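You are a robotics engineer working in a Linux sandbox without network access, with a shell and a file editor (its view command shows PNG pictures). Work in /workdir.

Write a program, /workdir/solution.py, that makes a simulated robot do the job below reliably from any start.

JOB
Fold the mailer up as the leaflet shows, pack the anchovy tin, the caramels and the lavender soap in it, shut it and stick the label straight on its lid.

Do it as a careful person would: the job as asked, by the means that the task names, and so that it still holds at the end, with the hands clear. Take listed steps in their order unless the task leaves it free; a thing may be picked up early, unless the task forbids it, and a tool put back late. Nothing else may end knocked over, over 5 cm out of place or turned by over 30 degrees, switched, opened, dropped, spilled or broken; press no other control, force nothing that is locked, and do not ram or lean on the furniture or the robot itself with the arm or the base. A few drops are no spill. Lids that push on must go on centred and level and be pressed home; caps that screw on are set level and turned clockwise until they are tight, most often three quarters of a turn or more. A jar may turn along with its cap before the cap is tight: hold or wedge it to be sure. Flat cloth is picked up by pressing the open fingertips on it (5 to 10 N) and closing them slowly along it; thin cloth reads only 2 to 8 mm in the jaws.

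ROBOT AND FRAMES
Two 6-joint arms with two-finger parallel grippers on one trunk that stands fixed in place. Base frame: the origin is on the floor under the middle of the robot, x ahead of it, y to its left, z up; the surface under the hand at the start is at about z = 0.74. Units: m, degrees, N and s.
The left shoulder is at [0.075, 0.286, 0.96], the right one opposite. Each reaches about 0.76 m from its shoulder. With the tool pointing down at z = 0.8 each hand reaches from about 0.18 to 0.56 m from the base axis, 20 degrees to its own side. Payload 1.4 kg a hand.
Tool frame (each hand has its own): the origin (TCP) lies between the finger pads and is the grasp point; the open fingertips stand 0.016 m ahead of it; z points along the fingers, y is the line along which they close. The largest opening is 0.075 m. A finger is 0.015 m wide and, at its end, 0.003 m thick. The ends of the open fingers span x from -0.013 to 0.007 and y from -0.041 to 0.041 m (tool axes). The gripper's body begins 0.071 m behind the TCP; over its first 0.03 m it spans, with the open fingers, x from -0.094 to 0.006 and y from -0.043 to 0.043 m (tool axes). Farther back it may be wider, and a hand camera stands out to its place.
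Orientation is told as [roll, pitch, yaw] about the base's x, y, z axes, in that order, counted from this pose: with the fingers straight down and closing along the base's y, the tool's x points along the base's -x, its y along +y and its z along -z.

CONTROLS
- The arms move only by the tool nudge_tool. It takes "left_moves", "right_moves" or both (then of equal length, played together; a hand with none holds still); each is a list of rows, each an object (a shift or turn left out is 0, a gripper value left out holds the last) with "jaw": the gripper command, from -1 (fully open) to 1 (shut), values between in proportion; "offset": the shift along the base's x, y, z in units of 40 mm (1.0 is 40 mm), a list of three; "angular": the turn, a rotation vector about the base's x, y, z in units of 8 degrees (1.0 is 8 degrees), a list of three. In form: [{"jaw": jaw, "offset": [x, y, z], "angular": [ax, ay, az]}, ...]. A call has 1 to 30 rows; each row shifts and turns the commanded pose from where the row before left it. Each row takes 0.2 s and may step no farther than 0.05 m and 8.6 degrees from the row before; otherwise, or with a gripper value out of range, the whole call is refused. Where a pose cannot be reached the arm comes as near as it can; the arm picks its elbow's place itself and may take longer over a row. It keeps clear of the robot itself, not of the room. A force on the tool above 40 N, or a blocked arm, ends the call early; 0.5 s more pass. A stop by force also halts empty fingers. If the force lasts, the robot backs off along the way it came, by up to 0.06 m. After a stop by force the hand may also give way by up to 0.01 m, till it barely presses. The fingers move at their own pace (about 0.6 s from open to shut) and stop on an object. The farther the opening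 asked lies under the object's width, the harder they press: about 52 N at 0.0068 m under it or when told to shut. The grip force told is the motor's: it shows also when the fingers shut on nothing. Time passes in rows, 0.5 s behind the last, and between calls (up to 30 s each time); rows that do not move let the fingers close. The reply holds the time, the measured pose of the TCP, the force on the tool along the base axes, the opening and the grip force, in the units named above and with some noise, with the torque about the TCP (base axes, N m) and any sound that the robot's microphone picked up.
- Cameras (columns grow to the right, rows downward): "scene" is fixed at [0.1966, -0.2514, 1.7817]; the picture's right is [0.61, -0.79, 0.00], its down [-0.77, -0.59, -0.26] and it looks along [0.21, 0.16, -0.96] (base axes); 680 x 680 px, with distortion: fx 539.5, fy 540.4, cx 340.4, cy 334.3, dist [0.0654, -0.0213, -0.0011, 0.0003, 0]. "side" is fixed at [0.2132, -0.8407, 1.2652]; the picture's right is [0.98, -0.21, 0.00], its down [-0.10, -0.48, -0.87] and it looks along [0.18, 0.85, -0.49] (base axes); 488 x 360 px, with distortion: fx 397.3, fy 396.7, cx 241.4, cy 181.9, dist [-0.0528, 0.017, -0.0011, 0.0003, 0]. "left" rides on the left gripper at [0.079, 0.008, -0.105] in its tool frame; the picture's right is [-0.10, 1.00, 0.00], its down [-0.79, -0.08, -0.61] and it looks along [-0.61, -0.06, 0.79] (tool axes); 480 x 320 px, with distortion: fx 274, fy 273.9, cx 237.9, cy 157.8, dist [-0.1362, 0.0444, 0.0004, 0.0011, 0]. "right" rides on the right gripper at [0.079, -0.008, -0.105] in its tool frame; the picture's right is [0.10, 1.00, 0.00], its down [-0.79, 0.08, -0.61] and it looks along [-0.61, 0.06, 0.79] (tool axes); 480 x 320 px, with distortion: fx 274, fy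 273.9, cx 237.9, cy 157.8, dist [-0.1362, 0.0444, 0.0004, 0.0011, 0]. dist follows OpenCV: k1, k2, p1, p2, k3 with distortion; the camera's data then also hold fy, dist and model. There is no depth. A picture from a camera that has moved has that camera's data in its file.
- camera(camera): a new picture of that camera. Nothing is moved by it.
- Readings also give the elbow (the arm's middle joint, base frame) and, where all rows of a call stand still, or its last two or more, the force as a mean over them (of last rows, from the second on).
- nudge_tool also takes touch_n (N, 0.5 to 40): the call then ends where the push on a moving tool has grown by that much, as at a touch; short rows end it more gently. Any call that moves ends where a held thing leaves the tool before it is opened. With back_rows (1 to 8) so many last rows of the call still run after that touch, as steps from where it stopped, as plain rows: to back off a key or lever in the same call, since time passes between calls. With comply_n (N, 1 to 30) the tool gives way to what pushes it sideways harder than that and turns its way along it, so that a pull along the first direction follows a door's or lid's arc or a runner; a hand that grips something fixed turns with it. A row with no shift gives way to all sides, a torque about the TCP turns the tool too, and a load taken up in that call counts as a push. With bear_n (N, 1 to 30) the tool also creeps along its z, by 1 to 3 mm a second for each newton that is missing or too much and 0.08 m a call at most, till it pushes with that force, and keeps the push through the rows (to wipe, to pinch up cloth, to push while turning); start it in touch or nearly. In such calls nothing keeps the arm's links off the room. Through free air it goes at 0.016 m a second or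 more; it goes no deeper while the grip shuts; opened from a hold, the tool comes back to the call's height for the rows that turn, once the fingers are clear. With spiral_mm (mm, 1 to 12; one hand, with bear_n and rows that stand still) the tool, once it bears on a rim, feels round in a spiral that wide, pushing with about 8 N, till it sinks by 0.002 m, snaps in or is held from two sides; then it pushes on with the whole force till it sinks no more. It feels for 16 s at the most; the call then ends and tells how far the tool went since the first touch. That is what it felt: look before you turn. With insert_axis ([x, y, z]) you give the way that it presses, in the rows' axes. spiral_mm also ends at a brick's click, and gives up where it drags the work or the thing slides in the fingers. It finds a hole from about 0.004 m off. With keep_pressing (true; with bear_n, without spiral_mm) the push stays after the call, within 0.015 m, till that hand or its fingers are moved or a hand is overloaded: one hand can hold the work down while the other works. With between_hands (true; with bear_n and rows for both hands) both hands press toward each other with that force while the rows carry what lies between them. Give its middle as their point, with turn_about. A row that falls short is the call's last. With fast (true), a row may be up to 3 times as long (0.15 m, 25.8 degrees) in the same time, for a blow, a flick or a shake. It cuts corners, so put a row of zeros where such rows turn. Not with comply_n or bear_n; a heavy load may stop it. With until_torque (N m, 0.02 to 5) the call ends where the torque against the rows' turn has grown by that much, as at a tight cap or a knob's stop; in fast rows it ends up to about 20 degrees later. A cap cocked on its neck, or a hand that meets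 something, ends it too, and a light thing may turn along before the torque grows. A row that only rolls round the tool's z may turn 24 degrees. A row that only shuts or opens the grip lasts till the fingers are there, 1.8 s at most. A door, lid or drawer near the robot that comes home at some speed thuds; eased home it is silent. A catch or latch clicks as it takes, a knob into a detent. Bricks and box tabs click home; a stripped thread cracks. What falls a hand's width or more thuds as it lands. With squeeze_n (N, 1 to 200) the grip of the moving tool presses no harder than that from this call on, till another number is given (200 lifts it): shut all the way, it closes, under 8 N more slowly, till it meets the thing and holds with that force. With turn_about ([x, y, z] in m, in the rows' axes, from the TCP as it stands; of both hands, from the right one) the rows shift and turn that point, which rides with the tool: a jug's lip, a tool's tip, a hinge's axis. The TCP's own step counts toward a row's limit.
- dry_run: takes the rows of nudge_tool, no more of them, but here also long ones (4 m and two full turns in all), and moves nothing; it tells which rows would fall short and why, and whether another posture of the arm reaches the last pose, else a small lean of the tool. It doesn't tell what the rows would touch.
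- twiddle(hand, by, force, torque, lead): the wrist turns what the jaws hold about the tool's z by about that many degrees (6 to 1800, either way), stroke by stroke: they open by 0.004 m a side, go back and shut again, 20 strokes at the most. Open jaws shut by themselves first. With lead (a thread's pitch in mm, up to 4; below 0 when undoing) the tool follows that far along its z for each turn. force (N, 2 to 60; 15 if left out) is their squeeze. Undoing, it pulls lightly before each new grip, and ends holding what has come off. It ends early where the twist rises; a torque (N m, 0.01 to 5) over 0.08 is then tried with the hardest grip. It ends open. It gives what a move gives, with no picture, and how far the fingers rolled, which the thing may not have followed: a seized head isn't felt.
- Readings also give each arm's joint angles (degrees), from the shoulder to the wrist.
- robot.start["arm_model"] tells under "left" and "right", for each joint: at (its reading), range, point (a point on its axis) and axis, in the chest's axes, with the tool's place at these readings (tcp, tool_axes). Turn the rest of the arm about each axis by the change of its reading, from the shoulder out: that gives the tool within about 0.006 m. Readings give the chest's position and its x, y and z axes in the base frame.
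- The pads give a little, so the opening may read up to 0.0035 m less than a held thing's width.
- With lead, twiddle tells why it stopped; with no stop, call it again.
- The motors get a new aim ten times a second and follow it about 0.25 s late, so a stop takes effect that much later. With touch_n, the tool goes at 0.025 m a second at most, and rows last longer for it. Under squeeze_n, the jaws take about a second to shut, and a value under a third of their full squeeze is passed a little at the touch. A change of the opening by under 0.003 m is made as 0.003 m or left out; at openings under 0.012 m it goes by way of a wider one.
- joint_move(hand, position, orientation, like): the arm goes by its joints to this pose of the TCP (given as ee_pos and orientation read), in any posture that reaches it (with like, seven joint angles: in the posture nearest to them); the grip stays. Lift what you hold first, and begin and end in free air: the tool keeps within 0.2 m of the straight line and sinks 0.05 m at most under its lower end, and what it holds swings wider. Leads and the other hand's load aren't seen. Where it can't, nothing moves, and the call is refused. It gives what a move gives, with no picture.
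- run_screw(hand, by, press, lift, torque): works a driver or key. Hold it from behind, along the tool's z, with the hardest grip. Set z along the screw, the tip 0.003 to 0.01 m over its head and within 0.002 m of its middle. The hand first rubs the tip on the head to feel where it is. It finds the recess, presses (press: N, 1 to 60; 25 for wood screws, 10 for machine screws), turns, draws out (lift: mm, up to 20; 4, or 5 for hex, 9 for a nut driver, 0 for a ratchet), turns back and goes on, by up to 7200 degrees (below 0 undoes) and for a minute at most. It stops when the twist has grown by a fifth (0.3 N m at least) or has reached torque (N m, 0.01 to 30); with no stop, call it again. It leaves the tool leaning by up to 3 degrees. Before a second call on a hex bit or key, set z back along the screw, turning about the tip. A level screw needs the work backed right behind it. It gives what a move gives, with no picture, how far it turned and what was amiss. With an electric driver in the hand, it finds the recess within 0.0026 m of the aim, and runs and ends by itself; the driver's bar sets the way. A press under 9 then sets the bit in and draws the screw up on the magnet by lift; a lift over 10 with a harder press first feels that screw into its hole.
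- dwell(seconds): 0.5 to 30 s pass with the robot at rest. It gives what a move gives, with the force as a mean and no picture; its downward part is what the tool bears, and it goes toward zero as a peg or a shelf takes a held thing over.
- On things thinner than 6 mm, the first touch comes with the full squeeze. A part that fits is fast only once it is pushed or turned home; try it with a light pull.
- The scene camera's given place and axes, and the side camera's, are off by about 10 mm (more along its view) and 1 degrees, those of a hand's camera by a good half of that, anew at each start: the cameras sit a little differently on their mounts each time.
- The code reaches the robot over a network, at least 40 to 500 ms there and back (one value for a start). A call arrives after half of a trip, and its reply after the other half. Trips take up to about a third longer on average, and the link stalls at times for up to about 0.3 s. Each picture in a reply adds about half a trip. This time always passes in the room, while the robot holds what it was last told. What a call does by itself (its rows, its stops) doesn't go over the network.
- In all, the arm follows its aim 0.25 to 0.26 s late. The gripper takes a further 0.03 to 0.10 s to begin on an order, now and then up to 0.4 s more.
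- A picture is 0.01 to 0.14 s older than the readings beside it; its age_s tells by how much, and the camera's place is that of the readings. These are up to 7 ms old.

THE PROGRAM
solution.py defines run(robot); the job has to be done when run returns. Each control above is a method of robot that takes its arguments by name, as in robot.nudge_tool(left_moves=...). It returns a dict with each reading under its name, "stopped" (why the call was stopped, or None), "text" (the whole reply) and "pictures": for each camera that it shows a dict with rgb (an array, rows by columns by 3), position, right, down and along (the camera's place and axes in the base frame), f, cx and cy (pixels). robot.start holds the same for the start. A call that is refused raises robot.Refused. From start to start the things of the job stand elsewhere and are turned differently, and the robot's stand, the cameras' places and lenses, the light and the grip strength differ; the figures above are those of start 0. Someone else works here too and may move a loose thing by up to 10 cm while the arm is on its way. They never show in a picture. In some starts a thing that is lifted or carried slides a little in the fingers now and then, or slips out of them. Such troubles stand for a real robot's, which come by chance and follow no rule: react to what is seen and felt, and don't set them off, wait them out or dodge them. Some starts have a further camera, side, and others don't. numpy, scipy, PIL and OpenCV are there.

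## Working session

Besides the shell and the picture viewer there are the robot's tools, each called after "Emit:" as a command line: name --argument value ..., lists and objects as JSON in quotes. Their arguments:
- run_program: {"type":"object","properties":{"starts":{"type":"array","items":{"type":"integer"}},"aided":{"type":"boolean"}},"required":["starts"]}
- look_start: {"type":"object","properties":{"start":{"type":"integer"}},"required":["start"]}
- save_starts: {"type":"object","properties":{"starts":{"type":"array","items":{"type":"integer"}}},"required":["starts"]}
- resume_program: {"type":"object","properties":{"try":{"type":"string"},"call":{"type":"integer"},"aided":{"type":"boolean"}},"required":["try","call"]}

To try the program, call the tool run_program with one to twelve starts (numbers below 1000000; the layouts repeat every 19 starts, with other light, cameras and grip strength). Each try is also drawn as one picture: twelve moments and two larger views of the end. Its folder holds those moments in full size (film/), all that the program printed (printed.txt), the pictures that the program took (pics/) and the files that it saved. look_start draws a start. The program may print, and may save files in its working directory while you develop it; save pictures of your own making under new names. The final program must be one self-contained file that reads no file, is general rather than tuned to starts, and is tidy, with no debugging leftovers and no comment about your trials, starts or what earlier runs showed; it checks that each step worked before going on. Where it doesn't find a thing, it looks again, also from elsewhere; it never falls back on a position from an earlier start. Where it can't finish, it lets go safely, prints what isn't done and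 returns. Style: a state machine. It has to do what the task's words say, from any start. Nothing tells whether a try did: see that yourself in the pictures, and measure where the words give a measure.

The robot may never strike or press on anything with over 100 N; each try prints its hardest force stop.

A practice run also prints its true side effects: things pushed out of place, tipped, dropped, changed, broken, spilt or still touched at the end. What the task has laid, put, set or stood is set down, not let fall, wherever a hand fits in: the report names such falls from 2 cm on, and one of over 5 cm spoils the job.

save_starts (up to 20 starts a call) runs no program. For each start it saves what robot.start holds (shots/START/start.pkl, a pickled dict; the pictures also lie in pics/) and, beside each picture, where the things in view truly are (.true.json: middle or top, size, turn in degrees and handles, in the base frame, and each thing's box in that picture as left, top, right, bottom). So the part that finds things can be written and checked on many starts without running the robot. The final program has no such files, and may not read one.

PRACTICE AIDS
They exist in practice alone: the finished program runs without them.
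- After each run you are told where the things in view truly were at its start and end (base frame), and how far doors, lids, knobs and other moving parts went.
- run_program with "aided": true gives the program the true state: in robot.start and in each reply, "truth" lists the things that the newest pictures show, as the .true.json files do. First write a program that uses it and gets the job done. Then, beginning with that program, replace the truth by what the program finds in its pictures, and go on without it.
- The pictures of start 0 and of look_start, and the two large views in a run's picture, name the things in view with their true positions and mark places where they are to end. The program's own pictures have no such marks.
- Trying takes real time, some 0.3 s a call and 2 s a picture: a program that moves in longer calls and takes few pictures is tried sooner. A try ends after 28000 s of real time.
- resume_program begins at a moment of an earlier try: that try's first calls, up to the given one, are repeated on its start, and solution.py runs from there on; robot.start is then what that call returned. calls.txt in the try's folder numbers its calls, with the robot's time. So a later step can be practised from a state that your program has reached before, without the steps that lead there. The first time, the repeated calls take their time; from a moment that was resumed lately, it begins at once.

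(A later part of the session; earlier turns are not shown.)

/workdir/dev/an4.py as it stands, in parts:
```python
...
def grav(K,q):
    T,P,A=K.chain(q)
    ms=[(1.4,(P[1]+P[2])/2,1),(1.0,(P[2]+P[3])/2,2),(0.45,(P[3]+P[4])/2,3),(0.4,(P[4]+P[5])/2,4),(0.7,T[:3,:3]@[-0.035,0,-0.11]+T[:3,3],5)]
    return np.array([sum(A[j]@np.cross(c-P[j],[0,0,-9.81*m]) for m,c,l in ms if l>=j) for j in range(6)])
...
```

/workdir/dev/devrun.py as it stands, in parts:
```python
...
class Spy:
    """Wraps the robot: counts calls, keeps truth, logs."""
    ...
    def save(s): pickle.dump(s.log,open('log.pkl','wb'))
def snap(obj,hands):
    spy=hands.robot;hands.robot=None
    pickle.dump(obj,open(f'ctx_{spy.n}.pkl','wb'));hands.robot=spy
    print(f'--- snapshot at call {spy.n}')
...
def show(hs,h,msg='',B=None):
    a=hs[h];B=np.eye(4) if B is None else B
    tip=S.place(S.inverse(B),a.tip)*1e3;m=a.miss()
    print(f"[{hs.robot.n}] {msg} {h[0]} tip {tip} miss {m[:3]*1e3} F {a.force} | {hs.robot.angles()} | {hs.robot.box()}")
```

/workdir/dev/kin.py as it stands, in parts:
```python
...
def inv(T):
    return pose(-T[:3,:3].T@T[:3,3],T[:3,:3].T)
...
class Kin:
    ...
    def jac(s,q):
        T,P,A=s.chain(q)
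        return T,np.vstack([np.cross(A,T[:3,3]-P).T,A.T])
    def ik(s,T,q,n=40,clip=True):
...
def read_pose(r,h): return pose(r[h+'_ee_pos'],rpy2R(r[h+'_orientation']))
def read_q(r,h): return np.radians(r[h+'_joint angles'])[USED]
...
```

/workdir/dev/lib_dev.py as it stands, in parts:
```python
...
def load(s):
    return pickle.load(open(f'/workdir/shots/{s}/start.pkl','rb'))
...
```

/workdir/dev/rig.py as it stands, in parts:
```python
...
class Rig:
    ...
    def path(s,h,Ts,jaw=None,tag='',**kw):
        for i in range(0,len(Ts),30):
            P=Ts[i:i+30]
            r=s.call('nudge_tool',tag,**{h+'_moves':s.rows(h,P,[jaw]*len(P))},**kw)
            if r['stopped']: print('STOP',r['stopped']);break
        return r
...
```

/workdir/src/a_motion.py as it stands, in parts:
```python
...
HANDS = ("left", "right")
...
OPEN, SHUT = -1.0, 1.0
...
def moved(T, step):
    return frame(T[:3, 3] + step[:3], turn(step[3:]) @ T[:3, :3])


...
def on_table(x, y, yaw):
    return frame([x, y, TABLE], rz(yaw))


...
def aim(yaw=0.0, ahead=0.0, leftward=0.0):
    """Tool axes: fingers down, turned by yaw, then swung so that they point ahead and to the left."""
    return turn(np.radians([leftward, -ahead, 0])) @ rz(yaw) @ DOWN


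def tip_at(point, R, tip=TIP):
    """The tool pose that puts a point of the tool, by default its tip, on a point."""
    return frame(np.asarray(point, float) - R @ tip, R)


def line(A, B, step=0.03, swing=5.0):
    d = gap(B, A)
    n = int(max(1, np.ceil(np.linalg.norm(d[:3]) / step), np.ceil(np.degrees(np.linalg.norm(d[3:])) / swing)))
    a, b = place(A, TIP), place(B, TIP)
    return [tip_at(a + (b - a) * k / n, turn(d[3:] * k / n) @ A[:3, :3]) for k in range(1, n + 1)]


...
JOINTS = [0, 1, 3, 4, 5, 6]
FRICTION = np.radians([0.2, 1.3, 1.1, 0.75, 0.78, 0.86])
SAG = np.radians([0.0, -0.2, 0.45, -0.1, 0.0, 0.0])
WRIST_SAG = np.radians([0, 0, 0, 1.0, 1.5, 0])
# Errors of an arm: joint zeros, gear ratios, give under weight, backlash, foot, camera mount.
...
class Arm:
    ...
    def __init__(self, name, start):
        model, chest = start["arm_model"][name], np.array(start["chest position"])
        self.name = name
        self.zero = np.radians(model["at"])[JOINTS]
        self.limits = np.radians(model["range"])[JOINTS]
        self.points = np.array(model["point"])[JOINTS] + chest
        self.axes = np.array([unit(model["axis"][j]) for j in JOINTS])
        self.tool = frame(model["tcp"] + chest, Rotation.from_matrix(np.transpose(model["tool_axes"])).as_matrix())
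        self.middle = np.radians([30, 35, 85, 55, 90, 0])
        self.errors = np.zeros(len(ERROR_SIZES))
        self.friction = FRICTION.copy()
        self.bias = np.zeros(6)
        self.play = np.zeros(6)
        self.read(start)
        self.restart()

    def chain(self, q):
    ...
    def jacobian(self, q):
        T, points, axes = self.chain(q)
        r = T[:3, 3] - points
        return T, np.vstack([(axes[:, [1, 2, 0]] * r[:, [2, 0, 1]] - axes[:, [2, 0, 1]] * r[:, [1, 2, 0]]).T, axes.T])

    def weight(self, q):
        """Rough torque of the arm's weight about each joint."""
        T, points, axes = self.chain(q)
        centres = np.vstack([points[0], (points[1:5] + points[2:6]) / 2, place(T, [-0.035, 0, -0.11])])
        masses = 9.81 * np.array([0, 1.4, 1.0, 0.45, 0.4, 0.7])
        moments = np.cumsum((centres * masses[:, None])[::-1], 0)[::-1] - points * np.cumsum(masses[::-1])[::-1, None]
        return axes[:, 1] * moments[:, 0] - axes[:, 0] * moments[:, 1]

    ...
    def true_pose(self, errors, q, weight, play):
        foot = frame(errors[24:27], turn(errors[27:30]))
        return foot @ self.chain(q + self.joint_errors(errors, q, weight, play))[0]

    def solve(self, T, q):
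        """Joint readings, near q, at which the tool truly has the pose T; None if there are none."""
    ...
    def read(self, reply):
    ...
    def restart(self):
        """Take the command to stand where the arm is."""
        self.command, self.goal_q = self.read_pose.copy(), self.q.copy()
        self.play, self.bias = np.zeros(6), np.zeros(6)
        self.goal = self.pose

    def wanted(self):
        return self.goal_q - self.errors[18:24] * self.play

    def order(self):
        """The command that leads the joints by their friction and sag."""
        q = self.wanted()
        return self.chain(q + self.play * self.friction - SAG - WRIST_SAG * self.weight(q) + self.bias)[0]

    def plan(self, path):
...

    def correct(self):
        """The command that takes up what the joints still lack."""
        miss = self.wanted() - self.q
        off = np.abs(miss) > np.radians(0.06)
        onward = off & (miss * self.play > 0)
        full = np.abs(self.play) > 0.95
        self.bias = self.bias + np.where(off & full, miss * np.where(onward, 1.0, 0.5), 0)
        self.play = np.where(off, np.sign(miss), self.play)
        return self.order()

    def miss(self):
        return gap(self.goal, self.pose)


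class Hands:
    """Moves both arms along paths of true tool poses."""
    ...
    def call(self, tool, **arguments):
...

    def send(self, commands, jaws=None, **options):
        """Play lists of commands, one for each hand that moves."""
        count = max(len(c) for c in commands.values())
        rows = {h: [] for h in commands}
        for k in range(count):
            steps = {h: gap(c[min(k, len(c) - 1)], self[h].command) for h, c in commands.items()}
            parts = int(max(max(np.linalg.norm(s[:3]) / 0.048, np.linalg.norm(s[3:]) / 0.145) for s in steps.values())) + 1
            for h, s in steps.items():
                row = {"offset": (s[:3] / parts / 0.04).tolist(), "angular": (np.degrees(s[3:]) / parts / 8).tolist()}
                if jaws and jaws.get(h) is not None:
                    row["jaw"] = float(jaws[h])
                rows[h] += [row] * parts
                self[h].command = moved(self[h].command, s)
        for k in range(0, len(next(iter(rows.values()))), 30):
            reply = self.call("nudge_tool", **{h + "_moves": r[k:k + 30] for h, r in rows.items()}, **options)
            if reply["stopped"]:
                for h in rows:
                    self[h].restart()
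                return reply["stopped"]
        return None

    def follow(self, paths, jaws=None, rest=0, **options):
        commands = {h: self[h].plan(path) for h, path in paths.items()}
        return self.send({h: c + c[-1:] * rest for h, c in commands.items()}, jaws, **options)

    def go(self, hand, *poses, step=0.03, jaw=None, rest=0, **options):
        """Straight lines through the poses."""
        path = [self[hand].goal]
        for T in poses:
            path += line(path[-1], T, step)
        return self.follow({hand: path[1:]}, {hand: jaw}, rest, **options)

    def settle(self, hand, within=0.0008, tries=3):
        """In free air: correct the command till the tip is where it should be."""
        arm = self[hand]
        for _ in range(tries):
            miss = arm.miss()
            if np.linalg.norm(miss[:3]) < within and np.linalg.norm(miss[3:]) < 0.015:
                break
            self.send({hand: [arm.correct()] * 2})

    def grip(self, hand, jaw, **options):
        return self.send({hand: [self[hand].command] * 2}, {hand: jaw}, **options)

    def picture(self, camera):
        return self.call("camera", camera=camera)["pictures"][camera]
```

View /workdir/pics/m.png

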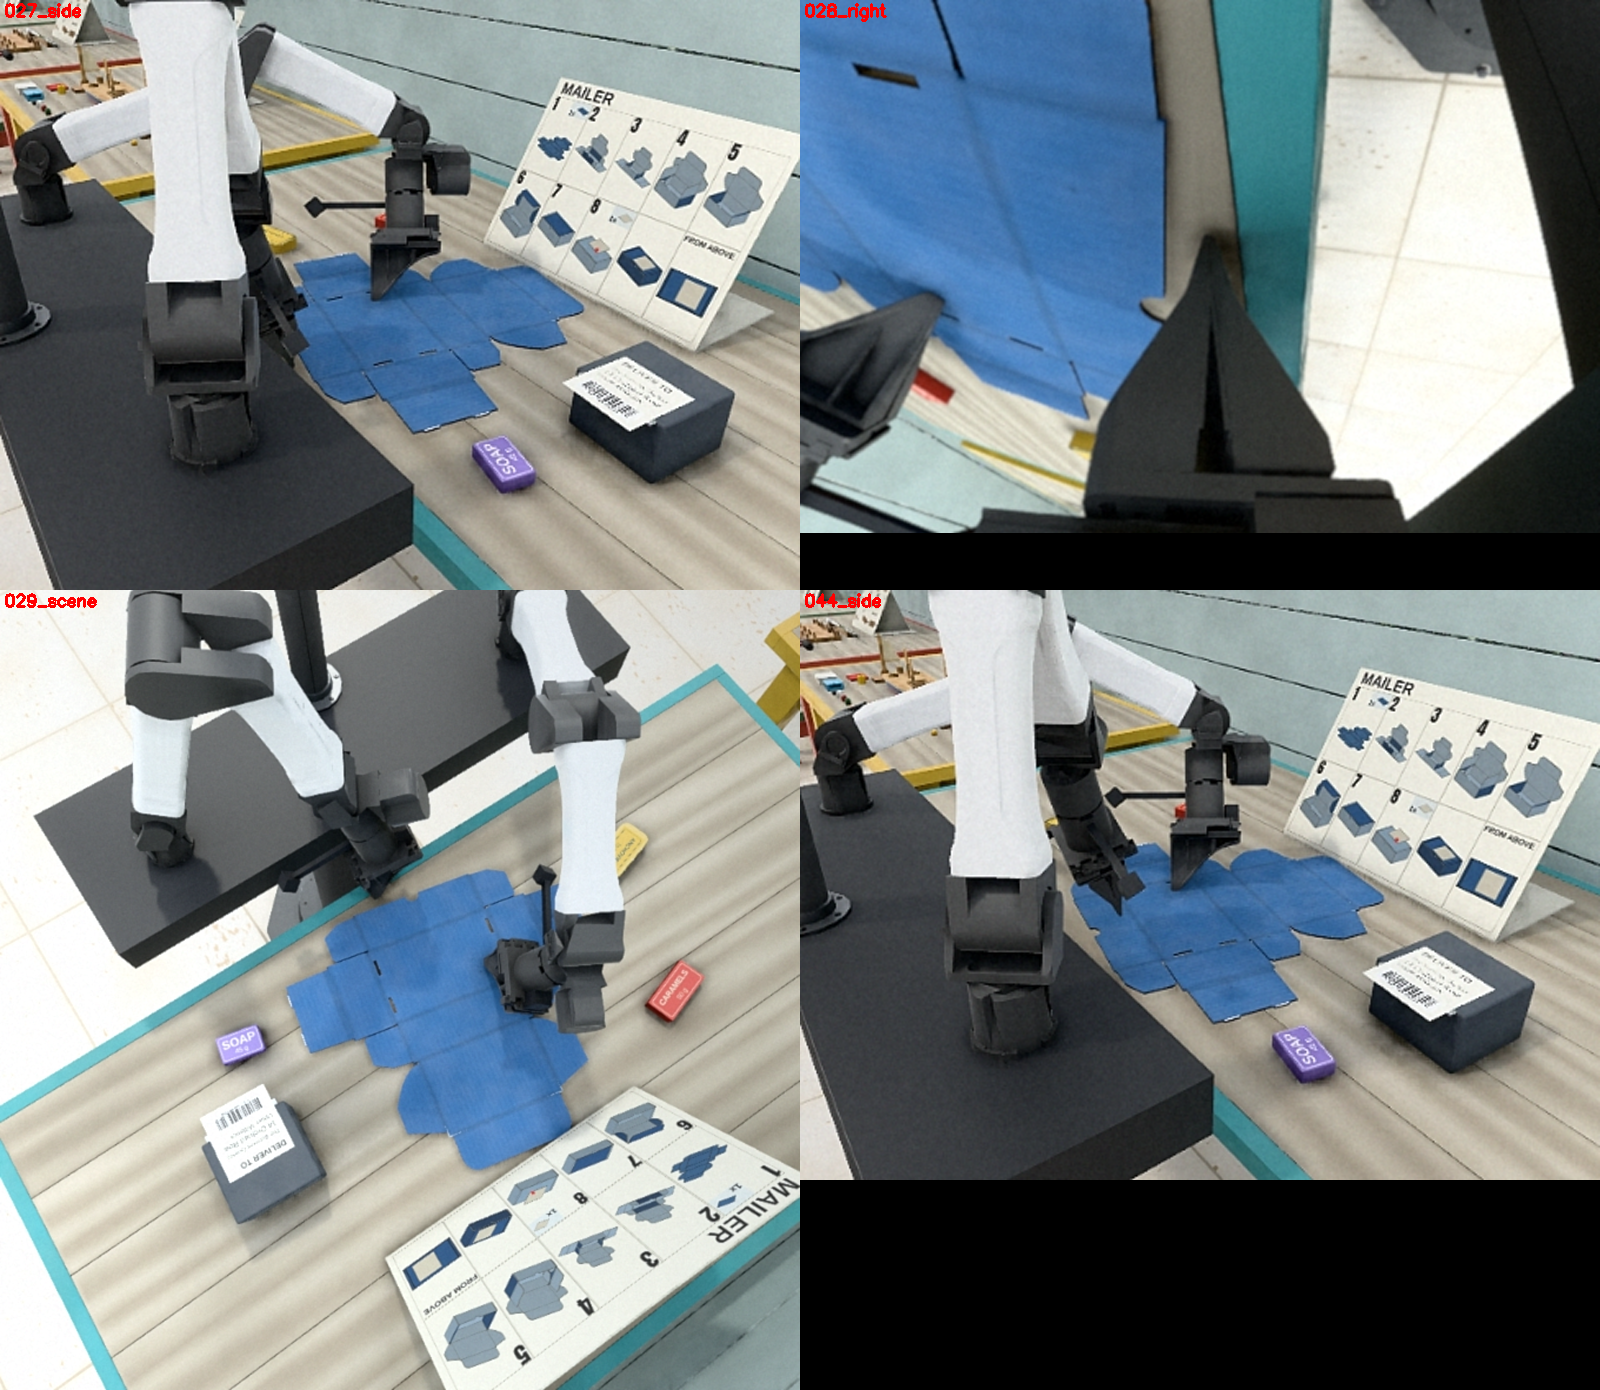

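```bash
cd /workdir/dev; cat > ../solution.py <<'EOF'
import sys; sys.path.insert(0,'/workdir/dev')
from devrun import *
from sol import *
def run(robot):
    spy=Spy(robot);hs=Hands(spy);out=[]
    try:
        hs.follow({h:line(hs[h].goal,tip_at([0.38,SIDE[h]*0.2,0.85],aim(0,10,0))) for h in HANDS},rest=2)
        for h in HANDS:
            T=hs[h].command;hs.call('joint_move',hand=h,position=T[:3,3].tolist(),orientation=Rotation.from_matrix(T[:3,:3]@DOWN).as_euler('xyz',degrees=True).tolist())
        q0={h:hs[h].solve(hs[h].command,hs[h].q) for h in HANDS}
        sg=np.array([1,1,-1,1,1,1.])
        def to(v,rows=2,tag=''):
            d=np.radians(v)*sg*np.array([.4,1,1,1,1,1])
            hs.send({h:[hs[h].chain(q0[h]+d)[0]]*rows for h in HANDS})
            print(tag,'%5.2f'%v,'t %.1f'%hs.reply['clock'],*[np.array2string(np.degrees(hs[h].q-q0[h]-d)*sg,precision=2,floatmode='fixed') for h in HANDS])
        for v in [3]+list(np.arange(2.5,-3.1,-.5))+[-3,-3,-3]+list(np.arange(-2.5,3.1,.5)): to(v,1)
        to(-3,1,'big');to(-3,5);to(-3,20);to(3,1,'big');to(3,1);to(3,1)
        hs.call('dwell',seconds=10);to(3,1,'after dwell')
    finally: spy.save()
EOF
```

```text
(no output)
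```

Emit:
run_program --starts '[5]'

```text
start 5: the program ran to its end; ended at 54 s after 39 calls; force stops 0; side effects: none; picture: runs/007_start5/film.png
truly, at the start (base frame, m): mailer middle [0.387, -0.059, 0.741], turned -102.0 degrees; anchovy tin middle [0.393, 0.273, 0.749], turned -74.0 degrees; mailer inside top [0.391, -0.06, 0.743], turned -102.0 degrees; caramels middle [0.613, 0.199, 0.749], turned 107.0 degrees; lavender soap middle [0.326, -0.37, 0.749], turned 77.0 degrees; label middle [0.448, -0.416, 0.815], turned -95.0 degrees; mailer left front ear middle [0.326, 0.078, 0.741], turned to -0.0 degrees (shut 90.0, open 0.0); mailer front wall middle [0.299, -0.04, 0.741], turned to 0.0 degrees (shut 90.0, open 0.0); mailer left outer wall middle [0.415, 0.068, 0.741], turned to -0.0 degrees (shut 90.0, open 0.0); mailer right front ear middle [0.274, -0.159, 0.741], turned to -0.0 degrees (shut 90.0, open 0.0); mailer left wall top middle [0.422, 0.102, 0.741], turned to 0.0 degrees (shut 90.0, open 0.0); mailer right outer wall middle [0.359, -0.186, 0.741], turned to -0.0 degrees (shut 90.0, open 0.0); mailer right wall top middle [0.352, -0.22, 0.741], turned to 0.0 degrees (shut 90.0, open 0.0); mailer left inner wall middle [0.429, 0.135, 0.741], turned to 0.0 degrees (shut 90.0, open 0.0); mailer right inner wall middle [0.345, -0.254, 0.741], turned to 0.0 degrees (shut 90.0, open 0.0); mailer right back ear middle [0.448, -0.197, 0.741], turned to 0.0 degrees (shut 90.0, open 0.0)
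truly, at the end (base frame, m): mailer middle [0.387, -0.059, 0.741], turned -102.0 degrees; anchovy tin middle [0.393, 0.273, 0.749], turned -74.0 degrees; mailer inside top [0.391, -0.06, 0.743], turned -102.0 degrees; caramels middle [0.613, 0.199, 0.749], turned 107.0 degrees; lavender soap middle [0.326, -0.37, 0.749], turned 77.0 degrees; label middle [0.448, -0.416, 0.815], turned -95.0 degrees; mailer right outer wall middle [0.359, -0.186, 0.741], turned to -0.0 degrees (shut 90.0, open 0.0); mailer right wall top middle [0.352, -0.22, 0.741], turned to 0.0 degrees (shut 90.0, open 0.0); mailer right inner wall middle [0.345, -0.254, 0.741], turned to 0.0 degrees (shut 90.0, open 0.0); mailer right back ear middle [0.448, -0.197, 0.741], turned to 0.0 degrees (shut 90.0, open 0.0); mailer left inner wall middle [0.429, 0.135, 0.741], turned to 0.0 degrees (shut 90.0, open 0.0); mailer left wall top middle [0.422, 0.102, 0.741], turned to 0.0 degrees (shut 90.0, open 0.0); mailer right front ear middle [0.274, -0.159, 0.741], turned to -0.0 degrees (shut 90.0, open 0.0); mailer left front ear middle [0.326, 0.078, 0.741], turned to -0.0 degrees (shut 90.0, open 0.0); mailer left outer wall middle [0.415, 0.068, 0.741], turned to -0.0 degrees (shut 90.0, open 0.0); mailer back wall middle [0.476, -0.079, 0.741], turned to -0.0 degrees (shut 90.0, open 0.0)
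truly, parts that move: mailer left front ear turns from 90 (shut) to 0 (open) degrees: -0 at the start, -0 to -0 on the way, -0 at the end; mailer front wall turns from 90 (shut) to 0 (open) degrees: 0 at the start, 0 to 0 on the way, 0 at the end; mailer left outer wall turns from 90 (shut) to 0 (open) degrees: -0 at the start, -0 to -0 on the way, -0 at the end; mailer right front ear turns from 90 (shut) to 0 (open) degrees: -0 at the start, -0 to -0 on the way, -0 at the end; mailer left wall top turns from 90 (shut) to 0 (open) degrees: 0 at the start, 0 to 0 on the way, 0 at the end; mailer right outer wall turns from 90 (shut) to 0 (open) degrees: -0 at the start, -0 to -0 on the way, -0 at the end; mailer right wall top turns from 90 (shut) to 0 (open) degrees: 0 at the start, 0 to 0 on the way, 0 at the end; mailer left inner wall turns from 90 (shut) to 0 (open) degrees: 0 at the start, 0 to 0 on the way, 0 at the end
98 0.89] [0.32 1.22 0.81 0.76 0.95 0.94]
  0.00 t 11.1 [0.37 1.71 0.81 0.96 0.89 0.72] [0.47 1.64 0.91 0.81 0.65 0.81]
 -0.50 t 12.1 [0.28 1.46 0.79 0.94 0.91 0.96] [0.48 1.78 1.13 0.96 0.84 0.95]
 -1.00 t 13.0 [0.43 1.82 1.21 1.15 0.93 0.93] [0.60 1.59 1.06 0.96 0.82 1.06]
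 -1.50 t 13.9 [0.33 1.53 0.85 1.00 0.80 0.72] [0.46 1.58 0.90 0.89 0.85 1.02]
 -2.00 t 14.9 [0.29 1.74 1.13 1.23 0.78 0.90] [0.52 1.53 1.04 1.05 0.73 0.75]
 -2.50 t 15.8 [0.37 1.65 1.04 1.14 0.76 0.89] [0.60 1.54 1.00 0.92 0.66 0.89]
 -3.00 t 16.8 [0.47 1.65 1.14 1.22 1.02 0.78] [0.43 1.52 0.89 0.92 0.72 0.94]
 -3.00 t 17.7 [0.46 1.67 1.14 1.21 1.02 0.68] [0.41 1.50 0.84 0.73 0.63 0.88]
 -3.00 t 18.6 [0.46 1.67 1.14 1.21 1.02 0.68] [0.40 1.49 0.83 0.74 0.63 0.88]
 -3.00 t 19.6 [0.45 1.62 1.07 1.14 1.02 0.67] [0.39 1.48 0.82 0.74 0.63 0.87]
 -2.50 t 20.5 [0.25 1.14 0.56 0.63 0.52 0.17] [0.17 1.00 0.35 0.28 0.13 0.26]
 -2.00 t 21.4 [ 0.09  0.66  0.05  0.12  0.07 -0.26] [ 0.09  0.49 -0.16 -0.19 -0.22 -0.13]
 -1.50 t 22.4 [ 0.04  0.16 -0.44 -0.38 -0.32 -0.74] [-0.01  0.03 -0.60 -0.61 -0.57 -0.63]
 -1.00 t 23.3 [-0.04 -0.26 -0.91 -0.73 -0.71 -0.92] [-0.13 -0.47 -1.09 -1.02 -0.75 -0.84]
 -0.50 t 24.2 [-0.23 -0.77 -1.33 -0.97 -1.11 -1.07] [-0.32 -0.92 -1.14 -0.93 -0.93 -0.93]
  0.00 t 25.3 [-0.37 -1.25 -1.44 -1.03 -1.12 -0.89] [-0.46 -1.03 -1.09 -0.74 -0.55 -0.65]
  0.50 t 26.2 [-0.38 -1.20 -1.34 -0.90 -0.91 -0.84] [-0.55 -1.30 -1.51 -0.95 -0.84 -0.84]
  1.00 t 27.3 [-0.54 -1.07 -1.15 -0.91 -1.09 -0.91] [-0.65 -1.13 -1.34 -0.88 -0.85 -1.12]
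  1.50 t 28.2 [-0.42 -1.04 -1.04 -0.84 -0.97 -0.99] [-0.56 -0.94 -1.10 -0.69 -0.87 -0.82]
  2.00 t 29.2 [-0.36 -1.21 -1.27 -0.80 -0.78 -0.75] [-0.56 -1.26 -1.40 -0.98 -0.85 -0.82]
  2.50 t 30.1 [-0.49 -1.36 -1.54 -1.12 -1.11 -0.91] [-0.61 -1.27 -1.46 -0.88 -0.87 -0.97]
  3.00 t 31.1 [-0.49 -1.28 -1.34 -1.06 -1.05 -1.00] [-0.42 -1.18 -1.26 -0.90 -0.68 -1.02]
big -3.00 t 32.2 [0.32 1.75 1.28 1.78 1.47 1.46] [0.50 1.15 0.90 1.58 1.34 1.38]
 -3.00 t 34.0 [0.25 1.64 1.23 1.05 0.81 0.87] [0.48 1.03 0.70 0.62 0.84 0.75]
 -3.00 t 38.7 [0.24 1.58 1.13 1.02 0.82 0.86] [0.44 0.99 0.62 0.61 0.85 0.73]
big  3.00 t 40.0 [-0.19 -1.20 -1.27 -1.11 -0.94 -1.00] [-0.51 -0.95 -1.17 -0.91 -0.96 -1.06]
  3.00 t 41.0 [-0.21 -1.21 -1.14 -0.71 -0.71 -0.70] [-0.51 -0.95 -1.15 -0.79 -0.88 -0.91]
  3.00 t 41.9 [-0.19 -1.18 -1.08 -0.69 -0.70 -0.70] [-0.49 -0.96 -1.15 -0.82 -0.87 -0.90]
after dwell  3.00 t 53.6 [-0.08 -1.11 -0.85 -0.66 -0.62 -0.65] [-0.39 -0.85 -0.89 -0.72 -0.82 -0.85]
```

```bash
cd /workdir/src; python3 - <<'EOF'
s=open('a_motion.py').read()
s=s.replace('''FRICTION = np.radians([0.2, 1.3, 1.1, 0.75, 0.78, 0.86])
SAG = np.radians([0.0, -0.2, 0.45, -0.1, 0.0, 0.0])
''','''FRICTION = np.radians([0.35, 1.35, 1.15, 0.85, 0.8, 0.85])
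SAG = np.radians([0.0, 0.0, 0.3, -0.1, 0.0, 0.0])
''')
s=s.replace('''        self.friction = FRICTION.copy()
        self.bias = np.zeros(6)
        self.play = np.zeros(6)
        self.read(start)
''','''        self.lead = np.c_[-SAG, FRICTION]
        self.doubt = np.tile(np.eye(2) * np.radians(0.4) ** 2, (6, 1, 1))
        self.read(start)
''')
s=s.replace('''        self.play, self.bias = np.zeros(6), np.zeros(6)
''','''        self.play, self.before = np.zeros(6), self.q.copy()
''')
s=s.replace('''        return self.chain(q + self.play * self.friction - SAG - WRIST_SAG * self.weight(q) + self.bias)[0]
''','''        return self.chain(q + self.lead[:, 0] + self.play * self.lead[:, 1] - WRIST_SAG * self.weight(q))[0]
''')
a=s.index('    def correct(self):');b=s.index('    def miss(self):')
s=s[:a]+'''    def learn(self):
        """After a move in free air: refine by how much each joint has to be led."""
        miss, went = self.wanted() - self.q, self.q - self.before
        drift = np.radians(0.04 + 0.15 * min(1.0, np.abs(went).max() / 0.3)) ** 2
        for j in range(6):
            self.doubt[j] += np.eye(2) * drift
            sliding = went[j] * self.play[j] > np.radians(0.15)
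            if abs(self.play[j]) > 0.9 and (sliding or miss[j] * self.play[j] > 0) and abs(miss[j]) < 0.05:
                row = np.array([1.0, self.play[j]])
                gain = self.doubt[j] @ row / (row @ self.doubt[j] @ row + np.radians(0.13) ** 2)
                self.lead[j] += gain * miss[j]
                self.doubt[j] -= np.outer(gain, row @ self.doubt[j])

    def correct(self):
        """The command that takes up what the joints still lack."""
        miss = self.wanted() - self.q
        self.play = np.where(np.abs(miss) > np.radians([0.1, 0.15, 0.15, 0.25, 0.25, 0.4]), np.sign(miss), self.play)
        return self.order()

'''+s[b:]
s=s.replace('''    def send(self, commands, jaws=None, **options):
        """Play lists of commands, one for each hand that moves."""
''','''    def send(self, commands, jaws=None, free=False, **options):
        """Play lists of commands, one for each hand that moves; free says that they end in free air."""
        for h in commands:
            self[h].before = self[h].q.copy()
''')
s=s.replace('''                return reply["stopped"]
        return None
''','''                return reply["stopped"]
        if free:
            for h in rows:
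                self[h].learn()
        return None
''')
s=s.replace('within=0.0008, tries=3','within=0.0012, tries=3').replace('self.send({hand: [arm.correct()] * 2})','self.send({hand: [arm.correct()] * 2}, free=True)')
s=s.replace('''    def grip(self''','''    def limber(self):
        """Rock all joints a little, to learn their friction."""
        middle = {h: self[h].goal_q.copy() for h in HANDS}
        for sign in (1, -1, 1, -1):
            paths = {}
            for h, arm in self.arms.items():
                end = middle[h] + sign * np.radians([2, 2, -2, 2, 2, 2])
                paths[h] = [arm.true_pose(arm.errors, q, arm.weight(q), 0) for q in np.linspace(arm.goal_q, end, 5)[1:]]
            self.follow(paths, rest=1, free=True)

    def grip(self''')
open('a_motion.py','w').write(s)
EOF
cat > ../solution.py <<'EOF'
import sys; sys.path.insert(0,'/workdir/dev')
from devrun import *
from sol import *
def run(robot):
    spy=Spy(robot);hs=Hands(spy);cal=pickle.load(open('/workdir/dev/cal5.pkl','rb'))
    for h in HANDS: hs[h].errors=cal[h];hs[h].restart()
    B=on_table(0.387,-0.059,-12.3)
    at=lambda p,R:B@tip_at(p,R)
    try:
        hs.limber()
        RL=aim(-20,-10,-25)
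        hs.go('right',tip_at([0.27,-0.2,0.9],aim(40)),jaw=SHUT,rest=1,free=True);show(hs,'right','',B)
        hs.go('left',at([0.02,0.06,0.02],RL),jaw=SHUT,rest=1,free=True);show(hs,'left','',B)
        hs.go('left',at([0.02,0.06,0.008],RL),step=0.004,rest=1,free=True);show(hs,'left','',B)
        hs.go('left',at([0.02,0.06,-0.012],RL),step=0.004,rest=1);show(hs,'left','',B)
        RR=aim(90,15,15)
        hs.go('right',at([-0.135,-0.05,0.08],RR),at([-0.135,-0.05,0.02],RR),rest=1,free=True);show(hs,'right','',B)
        hs.picture('scene')
        snap(hs,hs)
        for x,z in ((-0.131,0.012),(-0.128,0.007)):
            hs.go('right',at([x,-0.05,z],RR),step=0.003,rest=1,free=True);show(hs,'right',f'z {z}',B)
        for x,z in ((-0.125,0.002),(-0.123,0.0),(-0.120,0.0),(-0.117,0.0),(-0.114,0.001)):
            hs.go('right',at([x,-0.05,z],RR),step=0.003);show(hs,'right',f'x {x} z {z}',B)
        for a in (3,6,10,15,20,30,40,50):
            r=0.055
            hs.go('right',at([-0.059-r*np.cos(np.radians(a)),-0.05,0.001+r*np.sin(np.radians(a))],RR),step=0.003);show(hs,'right',f'a {a}',B)
        hs.picture('right')
    finally: spy.save()
EOF
```

```text
(no output)
```

Emit:
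run_program --starts '[5]' --aided true

```text
start 5: the program ran to its end; ended at 39 s after 26 calls; force stops 0; side effects: gp box is still touched; picture: runs/008_start5/film.png
truly, at the start (base frame, m): mailer middle [0.387, -0.059, 0.741], turned -102.0 degrees; anchovy tin middle [0.393, 0.273, 0.749], turned -74.0 degrees; mailer inside top [0.391, -0.06, 0.743], turned -102.0 degrees; caramels middle [0.613, 0.199, 0.749], turned 107.0 degrees; lavender soap middle [0.326, -0.37, 0.749], turned 77.0 degrees; label middle [0.448, -0.416, 0.815], turned -95.0 degrees; mailer left front ear middle [0.326, 0.078, 0.741], turned to -0.0 degrees (shut 90.0, open 0.0); mailer front wall middle [0.299, -0.04, 0.741], turned to 0.0 degrees (shut 90.0, open 0.0); mailer left outer wall middle [0.415, 0.068, 0.741], turned to -0.0 degrees (shut 90.0, open 0.0); mailer right front ear middle [0.274, -0.159, 0.741], turned to -0.0 degrees (shut 90.0, open 0.0); mailer left wall top middle [0.422, 0.102, 0.741], turned to 0.0 degrees (shut 90.0, open 0.0); mailer right outer wall middle [0.359, -0.186, 0.741], turned to -0.0 degrees (shut 90.0, open 0.0); mailer right wall top middle [0.352, -0.22, 0.741], turned to 0.0 degrees (shut 90.0, open 0.0); mailer left inner wall middle [0.429, 0.135, 0.741], turned to 0.0 degrees (shut 90.0, open 0.0); mailer right inner wall middle [0.345, -0.254, 0.741], turned to 0.0 degrees (shut 90.0, open 0.0); mailer right back ear middle [0.448, -0.197, 0.741], turned to 0.0 degrees (shut 90.0, open 0.0)
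truly, at the end (base frame, m): mailer middle [0.388, -0.06, 0.741], turned -102.0 degrees; anchovy tin middle [0.393, 0.273, 0.749], turned -74.0 degrees; mailer inside top [0.391, -0.061, 0.743], turned -102.0 degrees; caramels middle [0.613, 0.199, 0.749], turned 107.0 degrees; lavender soap middle [0.326, -0.37, 0.749], turned 77.0 degrees; label middle [0.448, -0.416, 0.815], turned -95.0 degrees; mailer left outer wall middle [0.414, 0.067, 0.742], turned to 0.0 degrees (shut 90.0, open 0.0); mailer front wall middle [0.299, -0.041, 0.742], turned to -0.0 degrees (shut 90.0, open 0.0); mailer left back ear middle [0.5, 0.04, 0.742], turned to 0.0 degrees (shut 90.0, open 0.0); mailer right front ear middle [0.275, -0.16, 0.742], turned to 0.0 degrees (shut 90.0, open 0.0); mailer back wall middle [0.476, -0.078, 0.741], turned to 0.0 degrees (shut 90.0, open 0.0); mailer left wall top middle [0.422, 0.102, 0.742], turned to -0.0 degrees (shut 90.0, open 0.0); mailer left front ear middle [0.325, 0.077, 0.742], turned to 0.0 degrees (shut 90.0, open 0.0); mailer left inner wall middle [0.429, 0.135, 0.742], turned to -0.0 degrees (shut 90.0, open 0.0); mailer right outer wall middle [0.361, -0.187, 0.741], turned to -0.0 degrees (shut 90.0, open 0.0); mailer left lid wing middle [0.587, 0.011, 0.742], turned to 0.0 degrees (shut 90.0, open 0.0)
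truly, parts that move: mailer left front ear turns from 90 (shut) to 0 (open) degrees: -0 at the start, -0 to -0 on the way, 0 at the end; mailer front wall turns from 90 (shut) to 0 (open) degrees: 0 at the start, 0 to 0 on the way, -0 at the end; mailer left outer wall turns from 90 (shut) to 0 (open) degrees: -0 at the start, -0 to -0 on the way, 0 at the end; mailer right front ear turns from 90 (shut) to 0 (open) degrees: -0 at the start, -0 to -0 on the way, 0 at the end; mailer left wall top turns from 90 (shut) to 0 (open) degrees: 0 at the start, 0 to 0 on the way, -0 at the end; mailer right outer wall turns from 90 (shut) to 0 (open) degrees: -0 at the start, -0 to -0 on the way, -0 at the end; mailer right wall top turns from 90 (shut) to 0 (open) degrees: 0 at the start, 0 to 0 on the way, 0 at the end; mailer left inner wall turns from 90 (shut) to 0 (open) degrees: 0 at the start, 0 to 0 on the way, -0 at the end
[5]  r tip [ -85.3 -163.1  159.5] miss [1.  0.1 0.5] F [ 1.6 -0.3  2.1] |  | ([0.387, -0.059, 0.741], -12.0, 0)
[6]  l tip [22.5 60.  21.1] miss [-2.4  0.5 -1.1] F [-11.2   4.7   1.1] |  | ([0.387, -0.059, 0.741], -12.0, 0)
[7]  l tip [20.1 60.6 10.5] miss [-0.3 -0.6 -2.5] F [-0.6 -0.6  1.6] |  | ([0.387, -0.059, 0.741], -12.0, 0)
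[8]  l tip [19.9 59.1  2.4] miss [  0.2   0.7 -14.3] F [-0.5  1.5  6.9] |  | ([0.387, -0.059, 0.741], -12.0, 0)
[9]  r tip [-135.3  -51.8   18.9] miss [0.6 1.6 1.1] F [0.6 1.1 2.3] |  | ([0.387, -0.059, 0.741], -12.0, 0)
--- snapshot at call 10
[11] z 0.012 r tip [-129.1  -49.9   13. ] miss [-1.8  0.5 -0.9] F [-1.6  1.4  3.2] |  | ([0.387, -0.059, 0.741], -12.0, 0)
[12] z 0.007 r tip [-130.   -52.1    5.6] miss [2.3 1.6 1.4] F [-2.2 -0.6  2.9] |  | ([0.387, -0.059, 0.741], -12.0, 0)
[13] x -0.125 z 0.002 r tip [-127.3  -54.2    1.1] miss [3.  3.5 0.8] F [-4.2 -3.6  5.4] |  | ([0.387, -0.059, 0.741], -12.0, 0)
[14] x -0.123 z 0.0 r tip [-127.2  -54.     1. ] miss [ 4.8  2.9 -1.1] F [-6.2 -4.7  8.4] |  | ([0.387, -0.059, 0.741], -12.0, 0)
[15] x -0.12 z 0.0 r tip [-126.9  -53.8    1.1] miss [ 7.2  2.1 -1.2] F [-8.1 -3.9  9.4] |  | ([0.387, -0.059, 0.741], -12.0, 0)
[16] x -0.117 z 0.0 r tip [-126.8  -53.7    1.1] miss [ 9.9  1.5 -1.3] F [-8.6 -4.4  9.7] |  | ([0.387, -0.059, 0.741], -12.0, 0)
[17] x -0.114 z 0.001 r tip [-126.5  -53.9    1.2] miss [12.3  1.1 -0.4] F [-8.3 -3.3  8.5] |  | ([0.387, -0.059, 0.741], -12.0, 0)
[18] a 3 r tip [-124.1  -52.7    2. ] miss [9.9 0.5 1.7] F [-2.8 -0.9 -3.7] |  | ([0.387, -0.059, 0.741], -12.0, 0)
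[19] a 6 r tip [-118.5  -49.5    5.4] miss [ 4.1 -1.4  1.2] F [-1.3  0.4 -4. ] |  | ([0.388, -0.06, 0.741], -12.0, 0)
[20] a 10 r tip [-115.5  -45.3   10.5] miss [ 1.1 -4.7  0. ] F [-0.6  0.5 -4.8] |  | ([0.388, -0.06, 0.741], -12.0, 0)
[21] a 15 r tip [-113.1  -42.8   15.8] miss [-0.7 -6.8 -0.5] F [-1.1  0.4 -3.2] |  | ([0.388, -0.06, 0.741], -12.0, 0)
[22] a 20 r tip [-112.3  -44.1   20. ] miss [ 0.2 -5.7 -0.2] F [-1.2 -0.2 -4.3] |  | ([0.388, -0.06, 0.741], -12.0, 0)
[23] a 30 r tip [-107.2  -44.3   28.7] miss [-0.7 -5.4 -0.2] F [-1.4  0.3 -4.2] |  | ([0.388, -0.06, 0.741], -12.0, 0)
[24] a 40 r tip [-100.8  -44.7   37.7] miss [-1.5 -4.8 -1.3] F [-1.9  1.2 -4.7] |  | ([0.388, -0.06, 0.741], -12.0, 0)
[25] a 50 r tip [-93.8 -46.3  43.5] miss [-1.3 -3.3 -0.4] F [-1.7  0.4 -4.8] |  | ([0.388, -0.06, 0.741], -12.0, 0)
```

```bash
cd /workdir/dev; cat > an6.py <<'EOF'
from rig import *
np.set_printoptions(precision=2,suppress=True,linewidth=200)
st,log=pickle.load(open('/workdir/runs/004_start5/log.pkl','rb'))
for h in H:
    K=Kin(st['arm_model'][h]);D=[]
    for L in log:
        r=L['r']
        if L['name']=='nudge_tool' and h+'_moves' in L['kw'] and not(h=='left' and L['n']>44):
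            q=read_q(r,h);q,_=K.ik(read_pose(r,h),q);qc,_=K.ik(L['cmd'][h],q)
            D.append((K.jac(q)[1],q-qc,np.r_[r[h+'_ft_force'],r[h+'_wrist_torque']],grav(K,q)))
    for nm,A,n in (('full',lambda J:np.linalg.inv(J.T),6),('pinv3',lambda J:np.linalg.pinv(J[:3].T),3),('first3',lambda J:np.c_[np.linalg.inv(J[:3,:3].T),np.zeros((3,3))],3)):
        M=np.vstack([np.c_[A(J)[:3]*e,A(J)[:3]*g] for J,e,F,g in D]);y=np.concatenate([F[:3] for J,e,F,g in D])
        x=np.linalg.lstsq(M,y,rcond=None)[0];print(h,nm,x[:6],x[6:9],'res',(y-M@x).std(),y.std())
    tau=np.array([J.T@F for J,e,F,g in D]);E=np.array([e for J,e,F,g in D])
    print(np.linalg.lstsq(E,tau,rcond=None)[0].T)
EOF
python3 an6.py
```

```text
left full [ 38.54  30.9   17.84 -14.38  41.93   4.11] [-0.    0.08  0.08] res 1.9378473401859826 5.148423706987087
left pinv3 [ 11.48  12.75 184.25  14.7  -36.82  35.23] [-0.   -0.03 -0.17] res 1.6204140628483583 5.148423706987087
left first3 [19.28 -6.39 68.55  0.    0.    0.  ] [ 0.    0.05 -0.1 ] res 2.4182964391077832 5.148423706987087
[[ 24.3  -12.73  -0.49  11.78  21.08  11.79]
 [-14.9    2.16  33.59  -8.45  10.23  -1.86]
 [ -2.3  -51.07  29.43  -4.09  25.34   3.42]
 [ 21.89 -49.14  17.27  -3.05  13.05  -4.05]
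 [ -4.08   2.59   0.1   -4.85   4.3   -6.07]
 [  3.22   5.02   0.54  -0.3   -4.48   4.69]]
right full [ 35.8   41.56  22.43   0.51 -17.81   3.9 ] [ 0.   -0.01 -0.04] res 1.2670577422759877 3.886930786880603
right pinv3 [ 52.55  15.74 180.4   -0.09  19.15  70.23] [ 0.    0.03 -0.21] res 1.6590979576730356 3.886930786880603
right first3 [43.9  -1.24 70.35  0.    0.    0.  ] [ 0.    0.03 -0.  ] res 2.1925851996918535 3.886930786880603
[[ 53.37  -8.55  -4.2   -0.06   7.49  -8.04]
 [ 15.26  -5.1   35.72  -3.29  -6.2   -1.  ]
 [ 20.31 -46.62  56.33  -1.51 -10.48  -3.85]
 [ 14.3  -44.56  31.28  -0.47  -6.48  -5.3 ]
 [-14.13   1.06   0.08   1.14   7.35  -2.49]
 [ -2.41   0.85  -1.19  -1.79  -0.94   8.69]]
```

```bash
cd /workdir/dev; cat > an7.py <<'EOF'
from devrun import *
from sol import *
np.set_printoptions(precision=2,suppress=True,linewidth=200)
st=pickle.load(open('/workdir/shots/5/start.pkl','rb'))
for run,h,calls in ((6,'right',range(18,30)),(6,'left',range(8,13)),(8,'right',range(12,19)),(8,'left',(7,8))):
    log=pickle.load(open(glob.glob(f'/workdir/runs/{run:03d}_*')[0]+'/log.pkl','rb'))
    a=Arm(h,st);C=a.command
    for L in log:
        if L['name']!='nudge_tool' or h+'_moves' not in L['kw']: continue
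        for row in L['kw'][h+'_moves']: C=moved(C,np.r_[np.array(row['offset'])*.04,np.radians(row['angular'])*8])
        a.read(L['r'])
        if L['n'] in calls:
            qc=a.solve(C,a.q);T,J=a.jacobian(a.q);r=T[:3,:3]@TIP;Jv=J[:3]+np.cross(J[3:].T,r).T
            print(run,L['n'],h[0],'c-q',np.degrees(qc-a.q),'JtF',-Jv.T@a.force,'F',a.force,'M',L['r'][h+'_wrist_torque'])
EOF
python3 an7.py
```

```text
6 18 r c-q [-0.2   1.06  0.57 -0.82  0.73  0.75] JtF [-0.39  1.02  0.99  0.36  0.1  -0.  ] F [-0.5  1.5  3.1] M [-0.03, 0.09, 0.07]
6 19 r c-q [-0.19  1.37  0.71 -1.33  0.7   0.76] JtF [-0.51  1.85  1.02  0.14  0.01 -0.  ] F [-1.9  0.6  7.6] M [-0.03, 0.09, 0.09]
6 20 r c-q [-0.18  1.82  0.78 -1.87  0.7   0.77] JtF [-0.5   2.22  1.01  0.02 -0.08  0.01] F [-2.4  0.   9.7] M [-0.03, 0.09, 0.08]
6 21 r c-q [-0.17  2.25  0.83 -2.35  0.7   0.77] JtF [-0.51  2.8   1.29  0.04 -0.18  0.03] F [-2.6 -0.2 12.2] M [-0.07, 0.06, 0.06]
6 25 r c-q [-0.9   1.16 -1.24 -1.48  0.08 -1.32] JtF [-0.71 -0.   -2.42 -1.66  0.31 -0.19] F [-7.1 -4.2  6.3] M [0.06, -0.06, -0.09]
6 26 r c-q [-1.    2.03 -0.79 -2.68  0.94 -1.53] JtF [-0.98  0.39 -2.68 -1.99  0.42 -0.24] F [-8.9 -4.8  9.1] M [0.05, 0.0, -0.11]
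6 27 r c-q [-1.22  2.2  -0.83 -3.04  1.3  -1.86] JtF [-1.4   1.17 -1.91 -1.72  0.61 -0.27] F [-9.6 -3.3 11.4] M [0.09, -0.02, -0.13]
6 28 r c-q [-1.34  2.31 -0.79 -3.49  1.83 -2.09] JtF [-1.5   1.61 -1.89 -1.88  0.62 -0.28] F [-10.4  -3.7  13.8] M [0.04, -0.03, -0.1]
6 29 r c-q [-0.44 -1.39 -0.81 -1.11  0.82 -0.92] JtF [-0.32 -1.26 -1.1  -0.37  0.35 -0.1 ] F [-1.5  0.  -4. ] M [-0.02, 0.11, -0.04]
6 8 l c-q [-0.34  2.22 -0.26 -0.16 -1.04 -0.6 ] JtF [-0.38  0.92  0.43 -0.06  0.31 -0.08] F [-0.3 -0.8  2. ] M [0.12, 0.06, 0.08]
6 9 l c-q [-0.33  2.19 -0.22 -0.33 -1.04 -0.59] JtF [-0.3   0.6  -0.11 -0.52  0.24 -0.06] F [-1.7  0.6  2.2] M [0.14, 0.04, 0.04]
6 10 l c-q [-0.27  2.45 -0.19 -0.63 -0.86 -0.54] JtF [-0.45  1.21 -0.49 -1.4   0.45 -0.12] F [-4.3  2.4  5.1] M [0.15, 0.0, 0.07]
6 11 l c-q [-0.22  2.71 -0.12 -1.   -0.74 -0.54] JtF [-0.03  1.47  0.44 -0.41  0.31 -0.08] F [-0.8  0.6  3.8] M [0.11, 0.07, 0.03]
6 12 l c-q [-0.17  3.01 -0.13 -1.31 -0.56 -0.5 ] JtF [ 0.08  2.1   0.47 -0.79  0.41 -0.11] F [-1.6  1.6  5.8] M [0.17, 0.05, 0.05]
8 12 r c-q [-0.54  1.03 -0.13 -0.75 -0.73 -0.87] JtF [-0.34  0.38 -0.3  -0.33  0.12 -0.05] F [-2.2 -0.6  2.9] M [-0.08, 0.04, -0.11]
8 13 r c-q [-0.45  1.26 -0.56 -1.35 -0.52 -0.74] JtF [-0.17  0.22 -1.6  -1.16 -0.04 -0.08] F [-4.2 -3.6  5.4] M [0.08, -0.06, -0.1]
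8 14 r c-q [-0.84  1.73 -1.22 -2.02 -0.65 -1.01] JtF [-0.36  0.55 -2.06 -1.58 -0.   -0.12] F [-6.2 -4.7  8.4] M [0.08, -0.03, -0.14]
8 15 r c-q [-1.01  1.81 -1.65 -2.59 -0.15 -1.21] JtF [-0.91  0.71 -2.1  -1.68  0.32 -0.2 ] F [-8.1 -3.9  9.4] M [0.08, -0.07, -0.13]
8 16 r c-q [-1.3   1.96 -1.74 -2.71  0.13 -1.52] JtF [-0.92  0.64 -2.38 -1.85  0.34 -0.22] F [-8.6 -4.4  9.7] M [0.03, -0.01, -0.11]
8 17 r c-q [-1.08  1.54 -1.52 -2.4   1.2  -1.7 ] JtF [-1.06  0.55 -2.12 -1.66  0.49 -0.24] F [-8.3 -3.3  8.5] M [0.03, -0.04, -0.1]
8 18 r c-q [-0.85 -0.86 -1.49 -1.44  1.13 -1.35] JtF [-0.4  -1.5  -1.74 -0.73  0.41 -0.14] F [-2.8 -0.9 -3.7] M [0.02, 0.06, -0.04]
8 7 l c-q [-0.15  1.37  1.28 -1.34 -1.17 -0.52] JtF [-0.4   0.66  0.25 -0.13  0.27 -0.07] F [-0.6 -0.6  1.6] M [0.15, 0.05, 0.05]
8 8 l c-q [ 0.02  2.93  1.14 -2.65 -0.19 -0.23] JtF [ 0.38  2.81  0.99 -0.61  0.44 -0.12] F [-0.5  1.5  6.9] M [0.13, 0.01, -0.02]
```

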